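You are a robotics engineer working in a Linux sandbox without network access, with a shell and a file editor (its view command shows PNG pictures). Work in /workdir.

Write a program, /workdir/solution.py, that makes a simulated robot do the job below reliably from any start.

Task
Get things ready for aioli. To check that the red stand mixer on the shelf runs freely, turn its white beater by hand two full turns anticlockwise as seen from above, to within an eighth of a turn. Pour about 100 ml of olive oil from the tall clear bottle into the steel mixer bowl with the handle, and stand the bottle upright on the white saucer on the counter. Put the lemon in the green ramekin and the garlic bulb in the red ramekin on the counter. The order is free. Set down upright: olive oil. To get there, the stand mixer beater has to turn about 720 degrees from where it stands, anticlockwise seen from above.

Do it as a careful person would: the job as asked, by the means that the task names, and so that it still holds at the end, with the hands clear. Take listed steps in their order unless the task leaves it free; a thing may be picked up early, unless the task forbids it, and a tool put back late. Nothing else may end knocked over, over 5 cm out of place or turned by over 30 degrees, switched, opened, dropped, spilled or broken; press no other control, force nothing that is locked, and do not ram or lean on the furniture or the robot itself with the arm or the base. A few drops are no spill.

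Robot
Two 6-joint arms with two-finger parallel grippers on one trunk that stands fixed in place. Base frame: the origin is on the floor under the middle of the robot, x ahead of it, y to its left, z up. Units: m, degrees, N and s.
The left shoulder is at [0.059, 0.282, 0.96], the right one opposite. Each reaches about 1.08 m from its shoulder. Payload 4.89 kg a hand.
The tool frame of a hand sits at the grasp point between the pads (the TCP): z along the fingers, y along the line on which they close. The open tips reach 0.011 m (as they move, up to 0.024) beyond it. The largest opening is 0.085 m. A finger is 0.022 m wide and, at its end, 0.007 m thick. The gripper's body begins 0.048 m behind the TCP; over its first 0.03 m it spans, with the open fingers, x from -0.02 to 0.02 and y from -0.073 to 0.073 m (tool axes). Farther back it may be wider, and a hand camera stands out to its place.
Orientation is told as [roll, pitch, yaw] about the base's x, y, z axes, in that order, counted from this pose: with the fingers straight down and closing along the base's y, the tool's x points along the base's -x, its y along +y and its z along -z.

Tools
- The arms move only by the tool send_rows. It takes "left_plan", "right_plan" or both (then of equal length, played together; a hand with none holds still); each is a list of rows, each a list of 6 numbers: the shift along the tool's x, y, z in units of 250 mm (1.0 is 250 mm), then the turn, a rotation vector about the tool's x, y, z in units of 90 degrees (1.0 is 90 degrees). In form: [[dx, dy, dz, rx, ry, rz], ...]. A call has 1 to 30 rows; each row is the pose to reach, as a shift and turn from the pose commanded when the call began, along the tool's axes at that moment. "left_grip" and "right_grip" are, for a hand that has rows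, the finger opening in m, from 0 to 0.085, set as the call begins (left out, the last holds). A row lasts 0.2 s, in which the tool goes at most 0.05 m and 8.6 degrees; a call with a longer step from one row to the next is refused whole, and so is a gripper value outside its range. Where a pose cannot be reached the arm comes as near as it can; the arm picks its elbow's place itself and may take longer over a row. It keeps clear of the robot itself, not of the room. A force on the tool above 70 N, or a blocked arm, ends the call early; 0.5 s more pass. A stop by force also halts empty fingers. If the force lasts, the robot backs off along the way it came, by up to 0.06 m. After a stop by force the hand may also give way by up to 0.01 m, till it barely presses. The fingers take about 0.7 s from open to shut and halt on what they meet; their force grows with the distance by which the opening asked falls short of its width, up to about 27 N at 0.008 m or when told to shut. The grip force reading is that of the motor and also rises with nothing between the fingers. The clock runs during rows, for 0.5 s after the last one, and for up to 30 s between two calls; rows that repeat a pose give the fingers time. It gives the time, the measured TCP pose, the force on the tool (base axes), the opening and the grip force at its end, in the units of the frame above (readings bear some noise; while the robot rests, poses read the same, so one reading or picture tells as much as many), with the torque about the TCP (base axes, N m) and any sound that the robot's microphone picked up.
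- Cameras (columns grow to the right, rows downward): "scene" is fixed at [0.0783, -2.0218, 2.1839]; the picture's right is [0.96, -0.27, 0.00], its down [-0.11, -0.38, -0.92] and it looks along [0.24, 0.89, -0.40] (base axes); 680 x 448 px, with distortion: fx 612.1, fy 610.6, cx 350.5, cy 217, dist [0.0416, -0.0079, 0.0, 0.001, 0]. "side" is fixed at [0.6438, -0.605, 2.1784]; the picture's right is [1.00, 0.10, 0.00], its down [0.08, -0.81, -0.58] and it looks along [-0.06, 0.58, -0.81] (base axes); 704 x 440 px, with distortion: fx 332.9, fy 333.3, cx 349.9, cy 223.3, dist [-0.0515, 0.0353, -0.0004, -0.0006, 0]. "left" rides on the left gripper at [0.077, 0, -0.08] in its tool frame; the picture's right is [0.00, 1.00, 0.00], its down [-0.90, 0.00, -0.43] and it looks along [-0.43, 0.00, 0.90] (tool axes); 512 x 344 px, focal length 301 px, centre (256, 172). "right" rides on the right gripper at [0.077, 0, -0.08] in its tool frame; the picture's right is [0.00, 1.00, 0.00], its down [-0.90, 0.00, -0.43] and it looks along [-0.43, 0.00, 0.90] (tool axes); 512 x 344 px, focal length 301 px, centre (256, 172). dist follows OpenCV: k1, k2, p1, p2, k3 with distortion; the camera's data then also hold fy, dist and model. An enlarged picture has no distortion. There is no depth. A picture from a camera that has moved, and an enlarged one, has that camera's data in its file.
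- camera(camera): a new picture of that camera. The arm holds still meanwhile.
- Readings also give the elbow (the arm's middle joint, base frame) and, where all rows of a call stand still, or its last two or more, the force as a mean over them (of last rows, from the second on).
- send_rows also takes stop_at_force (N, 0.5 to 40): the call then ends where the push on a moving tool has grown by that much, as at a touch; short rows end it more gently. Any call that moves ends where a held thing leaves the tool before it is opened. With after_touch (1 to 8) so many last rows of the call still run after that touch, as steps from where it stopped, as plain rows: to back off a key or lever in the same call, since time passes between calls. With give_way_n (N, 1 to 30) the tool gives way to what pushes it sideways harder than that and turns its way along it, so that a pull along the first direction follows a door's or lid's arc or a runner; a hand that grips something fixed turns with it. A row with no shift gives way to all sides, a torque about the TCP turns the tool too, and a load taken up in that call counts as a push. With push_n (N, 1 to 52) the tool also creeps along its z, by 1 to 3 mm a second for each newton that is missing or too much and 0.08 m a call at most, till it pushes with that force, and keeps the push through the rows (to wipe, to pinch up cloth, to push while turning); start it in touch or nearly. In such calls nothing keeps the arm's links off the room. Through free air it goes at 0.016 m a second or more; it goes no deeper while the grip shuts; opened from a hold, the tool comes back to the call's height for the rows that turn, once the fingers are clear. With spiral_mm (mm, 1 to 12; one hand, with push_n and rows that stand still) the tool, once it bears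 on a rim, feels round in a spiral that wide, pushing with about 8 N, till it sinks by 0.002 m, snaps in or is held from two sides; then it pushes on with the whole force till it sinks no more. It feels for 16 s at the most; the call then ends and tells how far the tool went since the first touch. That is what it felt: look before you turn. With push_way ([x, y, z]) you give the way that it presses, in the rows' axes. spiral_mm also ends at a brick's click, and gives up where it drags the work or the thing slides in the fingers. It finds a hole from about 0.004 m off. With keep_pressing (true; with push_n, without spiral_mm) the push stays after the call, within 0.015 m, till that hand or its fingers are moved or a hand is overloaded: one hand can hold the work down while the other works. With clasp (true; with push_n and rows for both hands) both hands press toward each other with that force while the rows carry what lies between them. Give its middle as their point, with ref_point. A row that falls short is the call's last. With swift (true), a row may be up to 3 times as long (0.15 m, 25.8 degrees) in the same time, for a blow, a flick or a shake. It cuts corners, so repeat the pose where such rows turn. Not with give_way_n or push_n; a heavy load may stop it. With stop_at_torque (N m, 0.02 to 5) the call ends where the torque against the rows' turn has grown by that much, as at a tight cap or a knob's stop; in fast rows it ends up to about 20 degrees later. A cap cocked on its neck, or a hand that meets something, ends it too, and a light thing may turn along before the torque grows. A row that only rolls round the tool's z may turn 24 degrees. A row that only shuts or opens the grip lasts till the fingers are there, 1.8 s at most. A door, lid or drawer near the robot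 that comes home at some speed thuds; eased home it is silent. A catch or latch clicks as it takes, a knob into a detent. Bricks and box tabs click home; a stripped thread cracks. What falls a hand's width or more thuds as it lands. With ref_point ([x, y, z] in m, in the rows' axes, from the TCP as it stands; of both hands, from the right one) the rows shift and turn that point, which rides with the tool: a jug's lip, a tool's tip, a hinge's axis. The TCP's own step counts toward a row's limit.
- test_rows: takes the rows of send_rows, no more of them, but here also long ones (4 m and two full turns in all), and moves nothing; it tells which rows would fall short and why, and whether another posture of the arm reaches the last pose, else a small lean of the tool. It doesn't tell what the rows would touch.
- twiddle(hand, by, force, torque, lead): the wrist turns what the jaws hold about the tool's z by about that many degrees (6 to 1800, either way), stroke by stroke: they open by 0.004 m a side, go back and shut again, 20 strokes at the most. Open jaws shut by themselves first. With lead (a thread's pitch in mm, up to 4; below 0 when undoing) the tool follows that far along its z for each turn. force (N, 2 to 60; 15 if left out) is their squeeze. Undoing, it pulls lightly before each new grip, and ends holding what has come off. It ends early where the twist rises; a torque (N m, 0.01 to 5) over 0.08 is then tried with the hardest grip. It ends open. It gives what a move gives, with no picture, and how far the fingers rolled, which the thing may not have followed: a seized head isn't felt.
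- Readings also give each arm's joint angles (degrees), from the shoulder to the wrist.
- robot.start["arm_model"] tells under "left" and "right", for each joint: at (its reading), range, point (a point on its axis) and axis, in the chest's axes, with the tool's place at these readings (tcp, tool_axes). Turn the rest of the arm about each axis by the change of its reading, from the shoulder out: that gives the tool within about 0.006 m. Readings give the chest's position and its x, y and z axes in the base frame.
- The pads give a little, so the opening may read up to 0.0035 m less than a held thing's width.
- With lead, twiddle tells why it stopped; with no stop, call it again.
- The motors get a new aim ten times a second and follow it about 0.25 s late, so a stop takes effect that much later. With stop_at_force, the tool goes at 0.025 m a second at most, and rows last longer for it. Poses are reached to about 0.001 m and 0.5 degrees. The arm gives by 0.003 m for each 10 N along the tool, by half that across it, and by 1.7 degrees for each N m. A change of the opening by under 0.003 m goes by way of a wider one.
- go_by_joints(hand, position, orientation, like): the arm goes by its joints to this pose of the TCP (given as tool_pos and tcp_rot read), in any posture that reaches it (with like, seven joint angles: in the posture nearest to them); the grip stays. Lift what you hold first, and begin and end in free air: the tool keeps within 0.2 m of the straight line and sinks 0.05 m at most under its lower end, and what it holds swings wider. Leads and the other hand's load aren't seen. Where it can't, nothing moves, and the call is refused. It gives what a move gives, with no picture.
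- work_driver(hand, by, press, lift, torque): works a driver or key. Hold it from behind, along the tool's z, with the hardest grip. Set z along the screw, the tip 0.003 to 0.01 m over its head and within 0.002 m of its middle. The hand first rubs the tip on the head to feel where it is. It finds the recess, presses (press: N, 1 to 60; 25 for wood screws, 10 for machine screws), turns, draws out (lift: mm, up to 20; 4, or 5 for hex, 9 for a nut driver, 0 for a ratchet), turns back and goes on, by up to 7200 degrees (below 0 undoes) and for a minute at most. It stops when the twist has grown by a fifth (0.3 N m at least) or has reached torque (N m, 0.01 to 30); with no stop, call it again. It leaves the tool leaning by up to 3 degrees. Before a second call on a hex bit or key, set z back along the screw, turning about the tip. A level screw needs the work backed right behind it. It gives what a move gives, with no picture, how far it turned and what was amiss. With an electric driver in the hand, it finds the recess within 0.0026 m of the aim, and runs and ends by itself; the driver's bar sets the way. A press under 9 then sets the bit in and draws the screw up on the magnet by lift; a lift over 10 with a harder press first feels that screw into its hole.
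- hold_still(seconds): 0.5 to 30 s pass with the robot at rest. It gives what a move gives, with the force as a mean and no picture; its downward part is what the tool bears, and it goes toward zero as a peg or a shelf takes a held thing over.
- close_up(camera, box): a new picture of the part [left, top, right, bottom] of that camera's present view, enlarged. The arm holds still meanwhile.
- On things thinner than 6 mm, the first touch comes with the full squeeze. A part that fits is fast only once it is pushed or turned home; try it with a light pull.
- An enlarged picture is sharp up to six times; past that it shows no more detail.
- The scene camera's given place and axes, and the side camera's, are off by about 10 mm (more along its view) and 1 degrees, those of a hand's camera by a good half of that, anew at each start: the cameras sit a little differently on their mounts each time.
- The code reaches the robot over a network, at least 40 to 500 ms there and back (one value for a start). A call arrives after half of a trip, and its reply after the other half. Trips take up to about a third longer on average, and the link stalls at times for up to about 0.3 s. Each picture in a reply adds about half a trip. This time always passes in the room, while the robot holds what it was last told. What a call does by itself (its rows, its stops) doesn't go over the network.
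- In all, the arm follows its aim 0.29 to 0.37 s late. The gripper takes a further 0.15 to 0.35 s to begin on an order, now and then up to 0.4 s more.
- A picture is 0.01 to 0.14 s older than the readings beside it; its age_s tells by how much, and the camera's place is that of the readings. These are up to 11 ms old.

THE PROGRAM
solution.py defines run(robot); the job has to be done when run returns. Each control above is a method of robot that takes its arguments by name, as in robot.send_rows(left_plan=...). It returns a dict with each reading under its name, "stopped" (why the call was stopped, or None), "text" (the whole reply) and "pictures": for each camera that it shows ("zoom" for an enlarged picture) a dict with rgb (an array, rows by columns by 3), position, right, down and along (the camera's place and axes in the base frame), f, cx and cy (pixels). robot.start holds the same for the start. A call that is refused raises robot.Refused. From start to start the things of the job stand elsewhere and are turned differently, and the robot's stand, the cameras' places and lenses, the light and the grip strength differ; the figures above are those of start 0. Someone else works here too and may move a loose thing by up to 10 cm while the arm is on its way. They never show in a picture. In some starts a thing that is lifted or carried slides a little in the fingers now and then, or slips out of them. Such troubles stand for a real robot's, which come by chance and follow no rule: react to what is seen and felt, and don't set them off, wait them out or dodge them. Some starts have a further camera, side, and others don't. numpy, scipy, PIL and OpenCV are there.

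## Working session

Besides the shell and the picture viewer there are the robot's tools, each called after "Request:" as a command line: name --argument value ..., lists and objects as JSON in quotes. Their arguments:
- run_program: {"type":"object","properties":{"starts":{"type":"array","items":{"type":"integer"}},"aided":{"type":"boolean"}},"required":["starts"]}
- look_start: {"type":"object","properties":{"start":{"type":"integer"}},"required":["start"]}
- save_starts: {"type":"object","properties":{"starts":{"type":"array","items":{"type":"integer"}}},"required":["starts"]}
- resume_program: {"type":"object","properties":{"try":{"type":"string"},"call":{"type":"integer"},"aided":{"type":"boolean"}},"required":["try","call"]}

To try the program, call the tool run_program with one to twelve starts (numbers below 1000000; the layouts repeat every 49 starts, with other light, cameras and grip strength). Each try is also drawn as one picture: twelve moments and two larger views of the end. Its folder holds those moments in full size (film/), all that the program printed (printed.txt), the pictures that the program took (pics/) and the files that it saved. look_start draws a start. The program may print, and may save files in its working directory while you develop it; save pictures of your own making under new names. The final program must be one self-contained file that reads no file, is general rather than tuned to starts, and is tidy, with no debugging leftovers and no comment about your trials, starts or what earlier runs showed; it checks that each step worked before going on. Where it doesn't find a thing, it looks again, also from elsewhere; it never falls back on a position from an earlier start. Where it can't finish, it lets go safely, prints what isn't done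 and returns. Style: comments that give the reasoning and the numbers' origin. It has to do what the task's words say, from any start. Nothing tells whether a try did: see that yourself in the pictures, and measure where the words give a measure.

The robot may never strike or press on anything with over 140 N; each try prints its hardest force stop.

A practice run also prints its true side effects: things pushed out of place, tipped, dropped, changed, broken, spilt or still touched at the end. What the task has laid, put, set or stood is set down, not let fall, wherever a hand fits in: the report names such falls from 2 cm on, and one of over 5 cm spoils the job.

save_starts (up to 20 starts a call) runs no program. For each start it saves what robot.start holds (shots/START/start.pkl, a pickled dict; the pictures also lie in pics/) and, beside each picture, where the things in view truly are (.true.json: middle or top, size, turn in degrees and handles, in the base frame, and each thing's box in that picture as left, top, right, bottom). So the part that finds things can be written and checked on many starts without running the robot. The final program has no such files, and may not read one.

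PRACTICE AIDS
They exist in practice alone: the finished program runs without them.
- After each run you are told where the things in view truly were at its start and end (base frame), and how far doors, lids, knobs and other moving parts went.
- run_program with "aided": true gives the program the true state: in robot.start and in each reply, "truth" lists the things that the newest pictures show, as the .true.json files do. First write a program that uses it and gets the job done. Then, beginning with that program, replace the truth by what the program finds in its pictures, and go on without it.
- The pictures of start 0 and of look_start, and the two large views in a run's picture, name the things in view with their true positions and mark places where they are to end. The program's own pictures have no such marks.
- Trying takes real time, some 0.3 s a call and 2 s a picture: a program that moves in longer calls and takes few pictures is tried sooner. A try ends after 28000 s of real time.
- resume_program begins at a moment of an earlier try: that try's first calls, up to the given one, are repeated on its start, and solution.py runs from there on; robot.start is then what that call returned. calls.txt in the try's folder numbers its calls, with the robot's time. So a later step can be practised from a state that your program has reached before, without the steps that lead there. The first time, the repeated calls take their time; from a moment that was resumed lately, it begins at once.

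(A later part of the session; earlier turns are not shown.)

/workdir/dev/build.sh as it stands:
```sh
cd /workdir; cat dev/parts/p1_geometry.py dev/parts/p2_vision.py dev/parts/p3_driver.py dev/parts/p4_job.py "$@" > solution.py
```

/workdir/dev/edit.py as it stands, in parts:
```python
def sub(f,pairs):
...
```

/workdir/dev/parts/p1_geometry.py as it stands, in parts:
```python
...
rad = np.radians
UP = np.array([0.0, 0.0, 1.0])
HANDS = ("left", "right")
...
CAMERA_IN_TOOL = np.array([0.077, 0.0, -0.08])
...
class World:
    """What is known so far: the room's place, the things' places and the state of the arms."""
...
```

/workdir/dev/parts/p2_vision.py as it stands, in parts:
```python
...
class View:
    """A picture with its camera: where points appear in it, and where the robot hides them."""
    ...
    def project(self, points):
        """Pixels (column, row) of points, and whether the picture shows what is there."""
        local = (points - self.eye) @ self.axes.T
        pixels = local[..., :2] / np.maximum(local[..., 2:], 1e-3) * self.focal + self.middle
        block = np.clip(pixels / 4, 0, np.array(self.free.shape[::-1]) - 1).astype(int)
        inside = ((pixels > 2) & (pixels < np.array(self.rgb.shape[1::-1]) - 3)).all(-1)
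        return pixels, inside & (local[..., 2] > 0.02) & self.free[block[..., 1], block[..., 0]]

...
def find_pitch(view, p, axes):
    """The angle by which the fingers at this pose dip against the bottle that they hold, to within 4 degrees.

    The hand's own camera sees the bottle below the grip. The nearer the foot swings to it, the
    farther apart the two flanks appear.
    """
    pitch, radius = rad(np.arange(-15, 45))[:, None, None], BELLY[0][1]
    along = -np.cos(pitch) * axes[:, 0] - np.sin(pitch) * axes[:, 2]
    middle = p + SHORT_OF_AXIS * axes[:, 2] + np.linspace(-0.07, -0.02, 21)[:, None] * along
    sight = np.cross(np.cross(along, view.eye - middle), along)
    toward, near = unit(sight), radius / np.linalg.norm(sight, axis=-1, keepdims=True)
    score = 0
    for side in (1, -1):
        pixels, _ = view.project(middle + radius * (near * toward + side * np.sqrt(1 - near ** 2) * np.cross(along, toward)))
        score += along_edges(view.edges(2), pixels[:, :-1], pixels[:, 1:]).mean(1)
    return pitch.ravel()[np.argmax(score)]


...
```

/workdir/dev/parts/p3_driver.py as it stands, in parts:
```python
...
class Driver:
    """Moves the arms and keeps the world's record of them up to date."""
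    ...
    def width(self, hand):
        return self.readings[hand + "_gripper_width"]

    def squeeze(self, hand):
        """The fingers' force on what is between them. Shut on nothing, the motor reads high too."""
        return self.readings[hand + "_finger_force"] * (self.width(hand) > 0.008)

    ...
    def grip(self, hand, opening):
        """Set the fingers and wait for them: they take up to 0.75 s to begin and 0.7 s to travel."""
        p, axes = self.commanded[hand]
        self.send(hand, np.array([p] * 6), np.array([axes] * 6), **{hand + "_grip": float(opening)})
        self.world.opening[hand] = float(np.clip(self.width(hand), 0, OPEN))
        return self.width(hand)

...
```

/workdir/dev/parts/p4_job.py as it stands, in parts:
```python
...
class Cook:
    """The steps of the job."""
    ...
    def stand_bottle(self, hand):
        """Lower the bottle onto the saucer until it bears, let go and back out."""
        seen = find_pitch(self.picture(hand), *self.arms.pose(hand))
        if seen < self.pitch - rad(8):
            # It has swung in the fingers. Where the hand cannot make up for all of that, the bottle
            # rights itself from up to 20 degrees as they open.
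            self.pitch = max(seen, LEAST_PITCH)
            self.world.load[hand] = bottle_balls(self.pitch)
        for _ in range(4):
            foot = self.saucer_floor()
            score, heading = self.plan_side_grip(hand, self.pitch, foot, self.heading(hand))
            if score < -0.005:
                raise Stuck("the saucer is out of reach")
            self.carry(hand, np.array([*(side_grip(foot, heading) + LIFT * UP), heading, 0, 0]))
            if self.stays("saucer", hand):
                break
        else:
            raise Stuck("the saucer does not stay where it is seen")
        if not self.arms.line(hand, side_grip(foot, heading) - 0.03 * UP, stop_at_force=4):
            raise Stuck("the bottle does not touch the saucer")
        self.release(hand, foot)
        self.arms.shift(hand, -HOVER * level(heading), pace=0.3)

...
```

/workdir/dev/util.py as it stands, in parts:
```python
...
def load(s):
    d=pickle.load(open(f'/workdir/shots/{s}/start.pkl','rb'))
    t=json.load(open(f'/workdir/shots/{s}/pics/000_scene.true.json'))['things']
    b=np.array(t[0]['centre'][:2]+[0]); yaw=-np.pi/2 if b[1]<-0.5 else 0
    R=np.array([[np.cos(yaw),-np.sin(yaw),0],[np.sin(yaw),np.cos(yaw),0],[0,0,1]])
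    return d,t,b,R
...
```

View /workdir/runs/020_start135/film.png

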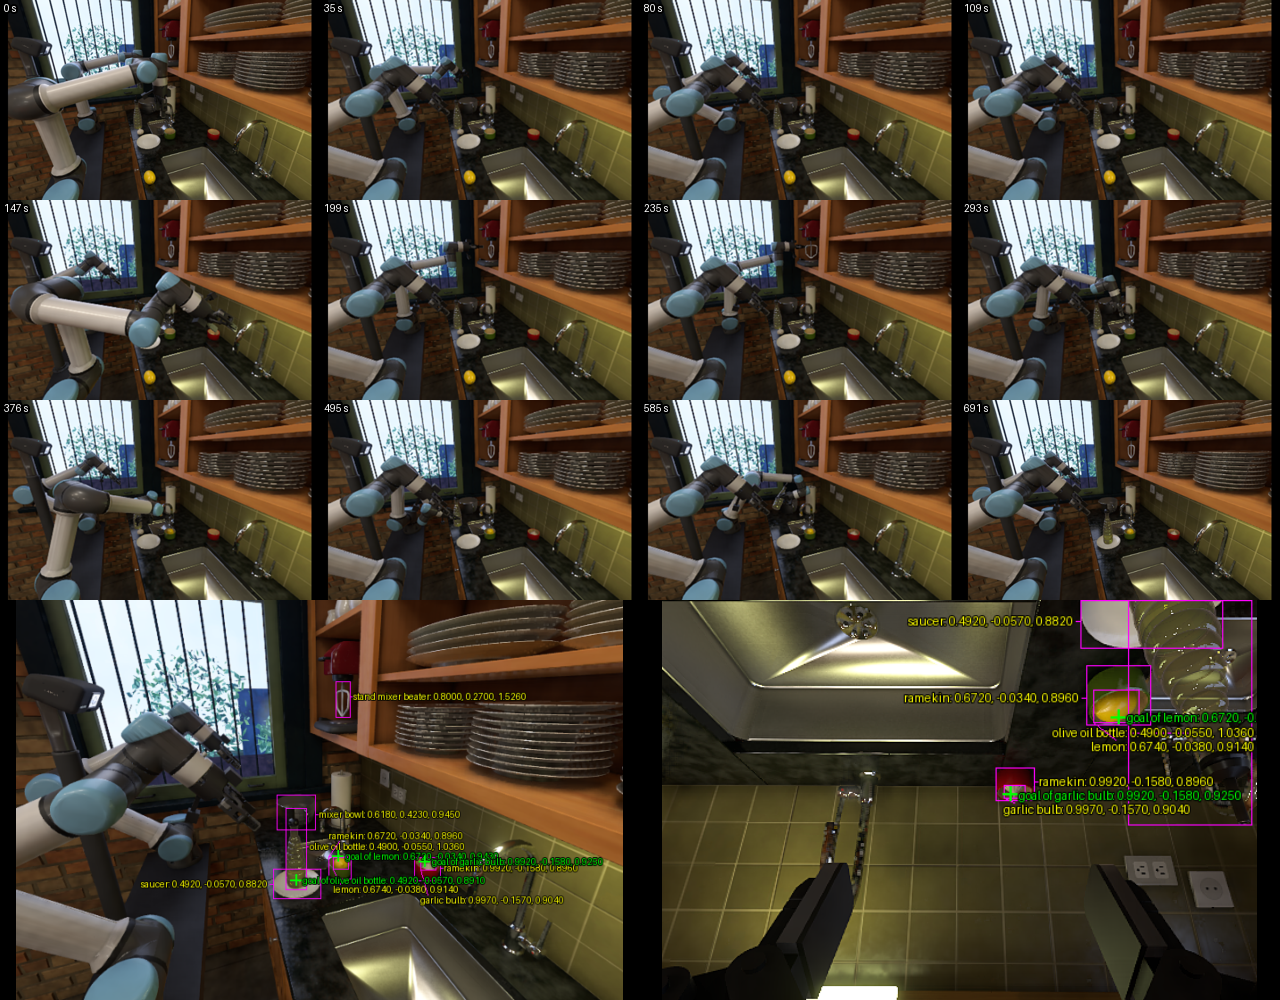

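```bash
cd /workdir/dev; cat held.py; grep -E "plan_pour|weigh|pitch" ../runs/020_start176/log.txt | cut -c1-150; cat res1.py
```

```text
import sys,pickle,numpy as np
exec(open('/workdir/dev/parts/p1_geometry.py').read()+open('/workdir/dev/parts/p2_vision.py').read()+open('/workdir/dev/parts/p3_driver.py').read()+open('/workdir/dev/parts/p4_job.py').read())
np.set_printoptions(precision=3,suppress=True,linewidth=200)
ims=[]
for run_ in sys.argv[1:]:
    D=pickle.load(open(f'/workdir/runs/{run_}/views.pkl','rb')); W=World(); W.mounts=D['mounts']
    for i,e in enumerate(D['log']):
        hs=[h for h in HANDS if e['load'][h] is not None and len(e['load'][h])>3]
        if not hs: continue
        h=hs[0]; W.opening,W.joints,W.load=e['opening'],e['joints'],e['load']; v=View(e['pic'],W,e['hand'])
        p,a,_=forward(h,e['joints'][h]); b=e['load'][h]; ax=a@unit(b[-1,:3]-b[0,:3]); foot=p-GRIP_HEIGHT*ax
        print(run_,i,h,p,ax,a[:,1],np.degrees(e['joints'][h]))
        im=(255*(v.rgb/255)**.7).astype('u1').copy()
        for hh,r in BOTTLE_PROFILE:
            c=foot+hh*ax; s=unit(np.cross(ax,c-v.eye))
            for k in(-1,1):
                px,_=v.project(c+k*r*s); cv2.circle(im,tuple(int(x) for x in px),2,(255,0,0),-1)
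        ims.append(im[:,:,::-1])
while len(ims)%3: ims.append(0*ims[0])
cv2.imwrite('/tmp/a.png',np.vstack([np.hstack(ims[i:i+3]) for i in range(0,len(ims),3)]))
403s c122 p33 weigh (array([ 0.  ,  6.67, 30.  ]), np.float64(3.8), 0.0651)
405s c123 p33 plan_pour ('left', np.float64(0.008), array([-10.,  90.]), np.float64(0.025))
431s c129 p34 weigh (array([4.  , 6.42, 5.  ]), np.float64(4.03), 0.0651)
437s c130 p34 weigh (array([9.6 , 6.26, 5.  ]), np.float64(4.2), 0.0651)
442s c131 p34 weigh (array([15.1 ,  6.18,  5.  ]), np.float64(3.9), 0.0651)
445s c132 p34 weigh (array([19.36,  6.22,  2.33]), np.float64(3.54), 0.0651)
447s c133 p34 weigh (array([21.85,  5.83,  1.5 ]), np.float64(3.66), 0.0651)
482s c135 p34 weigh (array([23.2,  5.9, 30. ]), np.float64(3.64), 0.0651)
482s c135 p34 plan_pour ('left', np.float64(0.008), array([-10.,  90.]), np.float64(0.025))
502s c141 p35 weigh (array([26.08,  5.86,  2.77]), np.float64(3.62), 0.0651)
521s c143 p35 weigh (array([28.1 ,  5.73, 15.  ]), np.float64(3.64), 0.0651)
521s c144 p36 pitch seen 9 held 22

import pickle
def run(robot):
    np.set_printoptions(precision=3,suppress=True,linewidth=200)
    c=Cook(robot); W=c.world; D=pickle.load(open('/workdir/runs/018_start127/views.pkl','rb'))
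    W.origin,W.yaw,W.mounts=D['origin'],D['yaw'],D['mounts']; W.doubt=0; W.surveyed=True
    W.things={'bowl':np.array([.677,.466,.87]),'saucer':np.array([.531,-.001,.87]),'green ramekin':np.array([.886,.05,.87]),'red ramekin':np.array([.898,.181,.87])}
    c.arms.choose_rests(); c.finger_views={h:[0]*6 for h in HANDS}
    h='left'; p,a=c.arms.pose(h); c.pitch=rad(22) if abs(a[2,2]+.375)<.03 else rad(29); c.held=(h,'bottle',p,a); W.load[h]=bottle_balls(c.pitch)
    P=[]
    def probe(tag):
        r=robot.camera(camera=h); p,a=c.arms.pose(h); t=[x for x in r['truth'] if 'bottle' in x['name']]
        loc=(np.array(t[0]['centre'])-p)@a@bottle_axes(0.,c.pitch).T if t else np.zeros(3)
        P.append(dict(pic=r['pictures'][h],loc=loc,pitch=c.pitch,hand=h,mount=W.mounts[h]))
        print(tag,round(c.arms.readings['clock']),loc,'pivot',round(np.degrees(np.arctan2(loc[0]-.003,loc[2]))),'tilt',t and t[0]['tilt'],'torque',np.array(c.arms.readings[h+'_ft_torque'])@a,c.arms.width(h))
    ow=c.weigh
    def weigh(*a,**k): ow(*a,**k); probe(f'w {c.weighings[-1][1]}')
    c.weigh=weigh
    of=c.arms.follow
    def follow(hand,*a,**k):
        r=of(hand,*a,**k)
        if hand==h: probe('moved')
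        return r
    c.arms.follow=follow
    op=c.plan_pour
    def pp(*a): r=op(*a); print('plan',r[0],np.degrees(r[1:3]),r[3]); return r
    c.plan_pour=pp
    probe('start'); c.arms.shift(h,.025*UP,pace=.2); c.weigh(h,10); c.arms.shift(h,.045*UP,pace=.3); c.pour(h)
    foot=c.saucer_floor(); s,hd=c.plan_side_grip(h,c.pitch,foot,c.heading(h)); c.carry(h,np.array([*(side_grip(foot,hd)+LIFT*UP),hd,0,0]))
    pickle.dump(P,open('held.pkl','wb'))
```

```bash
cd /workdir/dev; export OMP_NUM_THREADS=1; python3 - 020_start176 020_start137 020_start115 < held.py
```

```text
020_start176 34 left [0.639 0.259 1.083] [0.145 0.805 0.575] [ 0.101  0.566 -0.818] [-13.6  15.  132.5 220.9  49.1  45.9]
020_start176 35 left [0.641 0.264 1.085] [0.144 0.807 0.572] [ 0.099  0.564 -0.82 ] [-14.2  15.  132.2 220.5  48.6  45.9]
020_start176 36 left [0.64  0.263 1.084] [0.143 0.806 0.574] [ 0.099  0.566 -0.819] [-14.1  15.  132.4 220.7  48.8  45.8]
020_start176 37 left [ 0.53  -0.001  1.037] [ 0.003 -0.001  1.   ] [ 0.256  0.967 -0.   ] [ 38.2  28.2 123.1 228.1 112.8   5.2]
020_start137 34 left [0.596 0.283 1.084] [0.068 0.815 0.575] [ 0.052  0.573 -0.818] [-16.7   9.5 140.7 224.4  51.2  46.8]
020_start137 35 left [0.596 0.282 1.083] [0.072 0.816 0.573] [ 0.049  0.571 -0.82 ] [-16.7   9.5 140.6 224.   51.1  46.8]
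020_start137 36 left [ 0.506 -0.028  1.039] [0.003 0.004 1.   ] [ 0.422  0.906 -0.005] [ 37.2  20.  125.3 212.8 101.2   4.9]
020_start115 34 left [0.473 0.397 1.084] [0.771 0.28  0.572] [-0.588 -0.033  0.808] [  8.2  18.9  87.   44.8 134.7  99.4]
020_start115 35 left [0.47  0.389 1.084] [0.768 0.277 0.577] [-0.593 -0.03   0.805] [  9.1  18.7  87.1  44.7 134.1  99.9]
020_start115 36 left [0.476 0.393 1.083] [0.771 0.282 0.571] [-0.587 -0.033  0.809] [  8.5  19.6  86.2  44.5 134.3  99.6]
020_start115 37 left [ 0.524 -0.041  1.038] [ 0.003 -0.005  1.   ] [0.495 0.869 0.003] [ 34.8  21.4 123.  212.   94.8   1.8]
```

View /tmp/a.png

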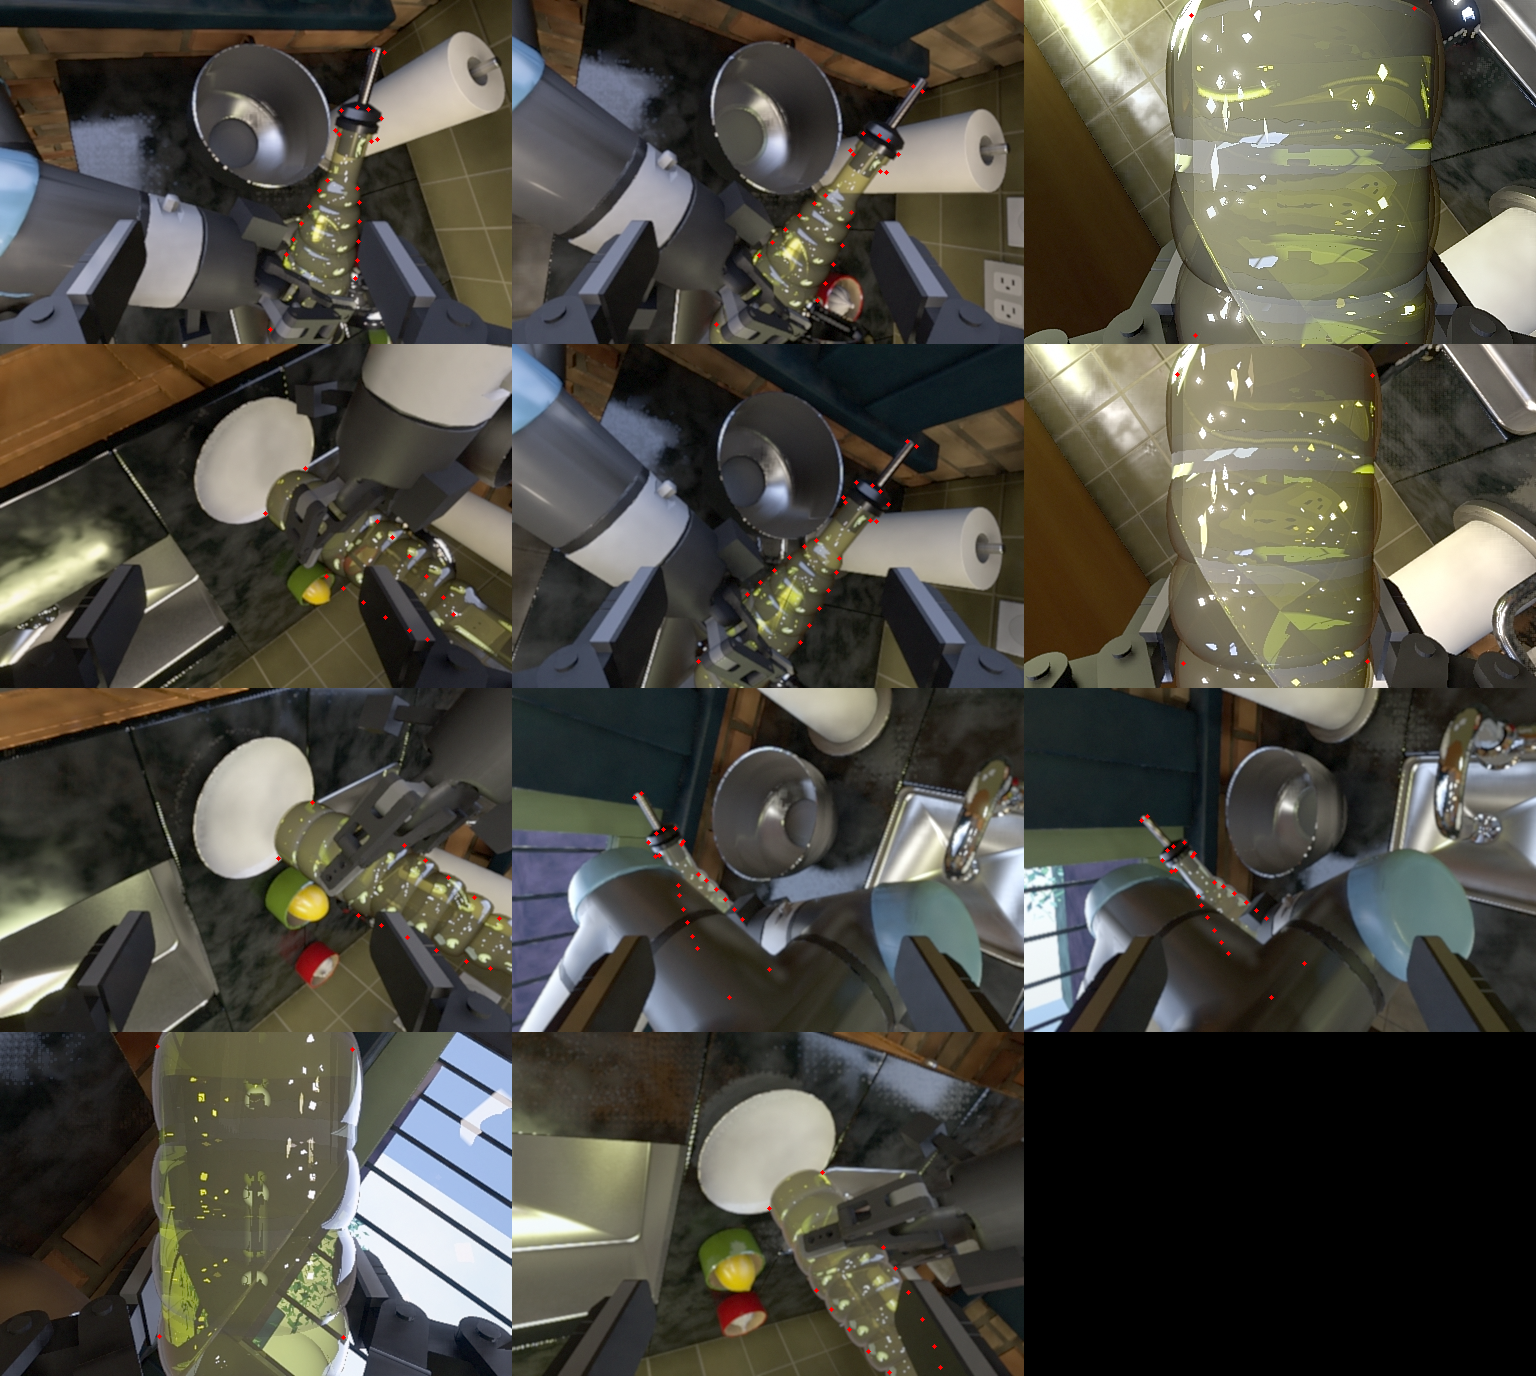

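```bash
cd /workdir/dev; export OMP_NUM_THREADS=1; cat > bowlzoom.py <<'EOF'
import sys,pickle,numpy as np
exec(open('/workdir/dev/parts/p1_geometry.py').read()+open('/workdir/dev/parts/p2_vision.py').read())
B={'020_start176':(0.68,0.4625),'020_start115':(0.645,0.4536),'020_start129':(0.502,0.4285),'020_start134':(0.472,0.396),'020_start136':(0.415,0.45)}
rows=[]
for run_,b in B.items():
    D=pickle.load(open(f'/workdir/runs/{run_}/views.pkl','rb')); W=World(); W.mounts=D['mounts']; ims=[]
    for i,e in enumerate(D['log']):
        hs=[h for h in HANDS if e['load'][h] is not None and len(e['load'][h])>3 and h!=e['hand']]
        if not hs: continue
        W.opening,W.joints,W.load=e['opening'],e['joints'],e['load']; v=View(e['pic'],W,e['hand'])
        px,_=v.project(np.array([*b,0.92]))
        ims.append(cv2.resize(cv2.getRectSubPix((255*(v.rgb/255)**.7).astype('u1'),(150,150),tuple(map(float,px))),(300,300),interpolation=cv2.INTER_CUBIC)[:,:,::-1])
    rows.append(np.vstack(ims[:2]))
cv2.imwrite('/tmp/b.png',np.hstack(rows))
EOF
python3 - < bowlzoom.py; ls /workdir/runs/020_start176 /workdir/runs/020_start176/film; tail -5 /workdir/runs/020_start176/calls.txt | cut -c1-200
```

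```text
/workdir/runs/020_start176:
calls.txt
film
film.png
log.txt
pics
printed.txt
solution.py
views.pkl

/workdir/runs/020_start176/film:
00_0s.png
01_27s.png
02_55s.png
03_109s.png
04_132s.png
05_166s.png
06_210s.png
07_255s.png
08_309s.png
09_403s.png
10_482s.png
11_559s.png
154 549.8 s camera
155 552.5 s send_rows
156 555.0 s send_rows
157 555.1 s camera
158 558.7 s send_rows
```

View /tmp/b.png

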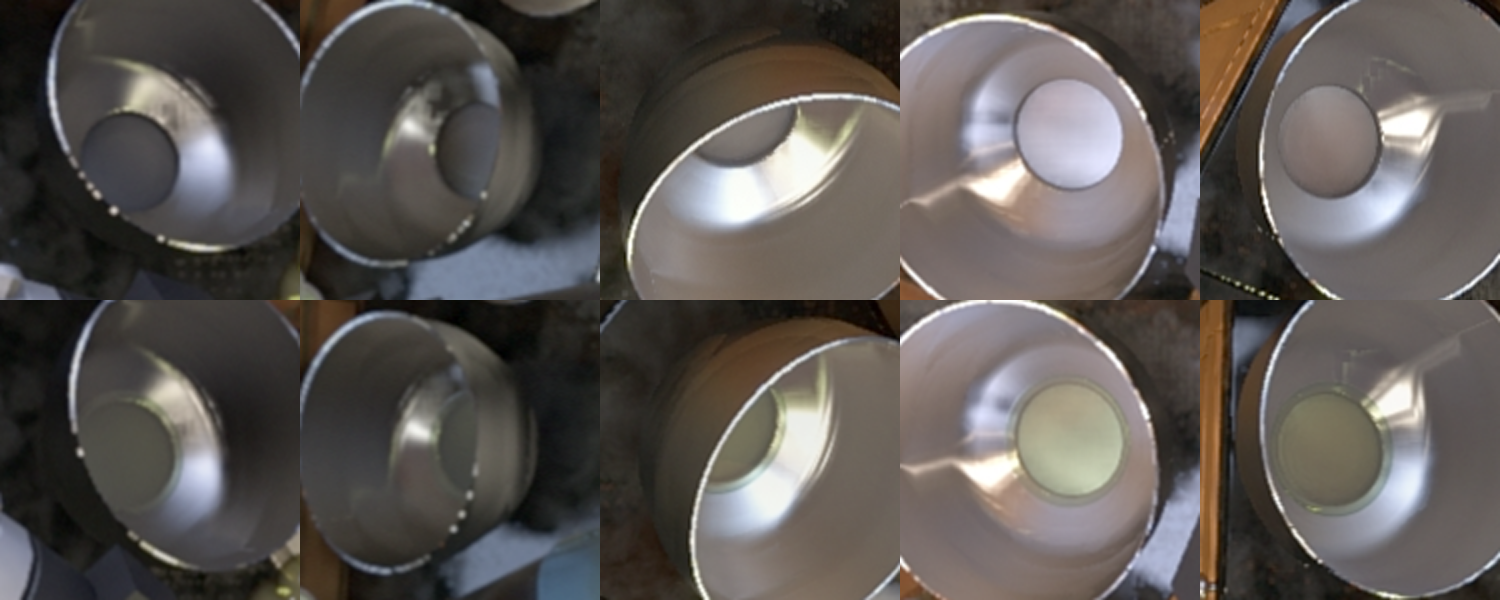

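```bash
cd /workdir/dev; export OMP_NUM_THREADS=1; python3 - <<'EOF'
from edit import sub
import inspect; print(inspect.getsource(sub))
EOF
cat > inject.py <<'EOF'

# ---- development: drop each thing once
_run2=run
def run(robot):
    rng=np.random.default_rng(int(robot.start['pictures']['left']['rgb'].sum())%100000)
    plan={n:(int(rng.random()<.4) if n!='bottle' else 0, rng.uniform(.01,.05) if n!='bottle' else rng.uniform(.006,.02), rng.uniform(.2,.8)) for n in('lemon','garlic','bottle')}
    print('plan',plan); C={}; count={}; asked={}
    oi=Cook.__init__
    def init(s,r): oi(s,r); C['c']=s
    Cook.__init__=init
    Cook.turn_beater=lambda s:'skipped'
    osend=Driver.send
    def send(s,hand,P,A,**o):
        if hand+'_grip' in o: asked[hand]=o[hand+'_grip']; return osend(s,hand,P,A,**o)
        c=C['c']
        if c.held and c.held[0]==hand and c.held[1] in plan:
            n=c.held[1]; k=count[n]=count.get(n,-1)+1; which,h,share=plan[n]
            if k==which:
                del plan[n]
                i=int(share*len(P))+1 if which else int(np.argmax(P[:,2]-c.held[2][2]>=h))+1
                osend(s,hand,P[:i],A[:i]); p,a=P[i-1],A[i-1]
                osend(s,hand,np.array([p]*7),np.array([a]*7),**{hand+'_grip':.085})
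                up=p+np.linspace(.005,.02 if n!='bottle' else .002,4)[:,None]*UP
                osend(s,hand,up,np.array([a]*4))
                osend(s,hand,np.array([up[-1]]*7),np.array([a]*7),**{hand+'_grip':asked[hand]})
                print('dropped',n,'from',round(p[2]-c.held[2][2],3),'width',s.width(hand),'force',s.squeeze(hand))
                return 'the held thing left the tool'
        return osend(s,hand,P,A,**o)
    Driver.send=send
    _run2(robot)
EOF
```

```text
def sub(f,pairs):
    s=open(f).read()
    for a,b in pairs:
        if isinstance(a,tuple):
            i=s.index(a[0]); j=s.index(a[1],i) if a[1] else len(s); s=s[:i]+b+s[j:]
        else:
            assert s.count(a)==1,(s.count(a),a); s=s.replace(a,b)
    open(f,'w').write(s)
```

```bash
cd /workdir/dev; export OMP_NUM_THREADS=1; python3 - <<'EOF'
from edit import sub
sub('parts/p4_job.py',[("""        if seen < self.pitch - rad(8):
            # It has swung in the fingers. Where the hand cannot make up for all of that, the bottle
            # rights itself from up to 20 degrees as they open.
""","""        # The bottle rights itself from up to 20 degrees as the fingers open, so the hand makes up
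        # only for a swing that comes near that, and only as far as the counter lets it.
        if seen < self.pitch - rad(14):
""")])
sub('parts/p2_vision.py',[('''against the bottle that they hold, to within 4 degrees.

    The hand's own camera sees the bottle below the grip. The nearer the foot swings to it, the
    farther apart the two flanks appear.
''','''against the bottle that they hold.

    The hand's own camera sees the bottle below the grip. The nearer the foot swings to it, the
    farther apart the two flanks appear. A grip 5 mm deeper looks like some 10 degrees less.
''')])
EOF
python3 - <<'EOF'
import numpy as np
exec(open('/workdir/dev/parts/p1_geometry.py').read())
# apparent change of flank angle: pitch vs depth
def half(pitch,deep,s):
    along=np.array([-np.cos(pitch),0,-np.sin(pitch)]); m=np.array([0,0,.003-deep])+s*along
    d=np.linalg.norm(np.cross(along,CAMERA_IN_TOOL-m)); return d
for s in(-.07,-.045,-.02): print(s,half(rad(22),0,s),half(rad(12),0,s),half(rad(22),.005,s))
EOF
sh build.sh dev/spy.py dev/inject.py
```

```text
-0.07 0.10580096762206857 0.09719545105387334 0.10116504834923465
-0.045 0.10580096762206859 0.09719545105387334 0.10116504834923465
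-0.02 0.10580096762206859 0.09719545105387334 0.10116504834923465
```

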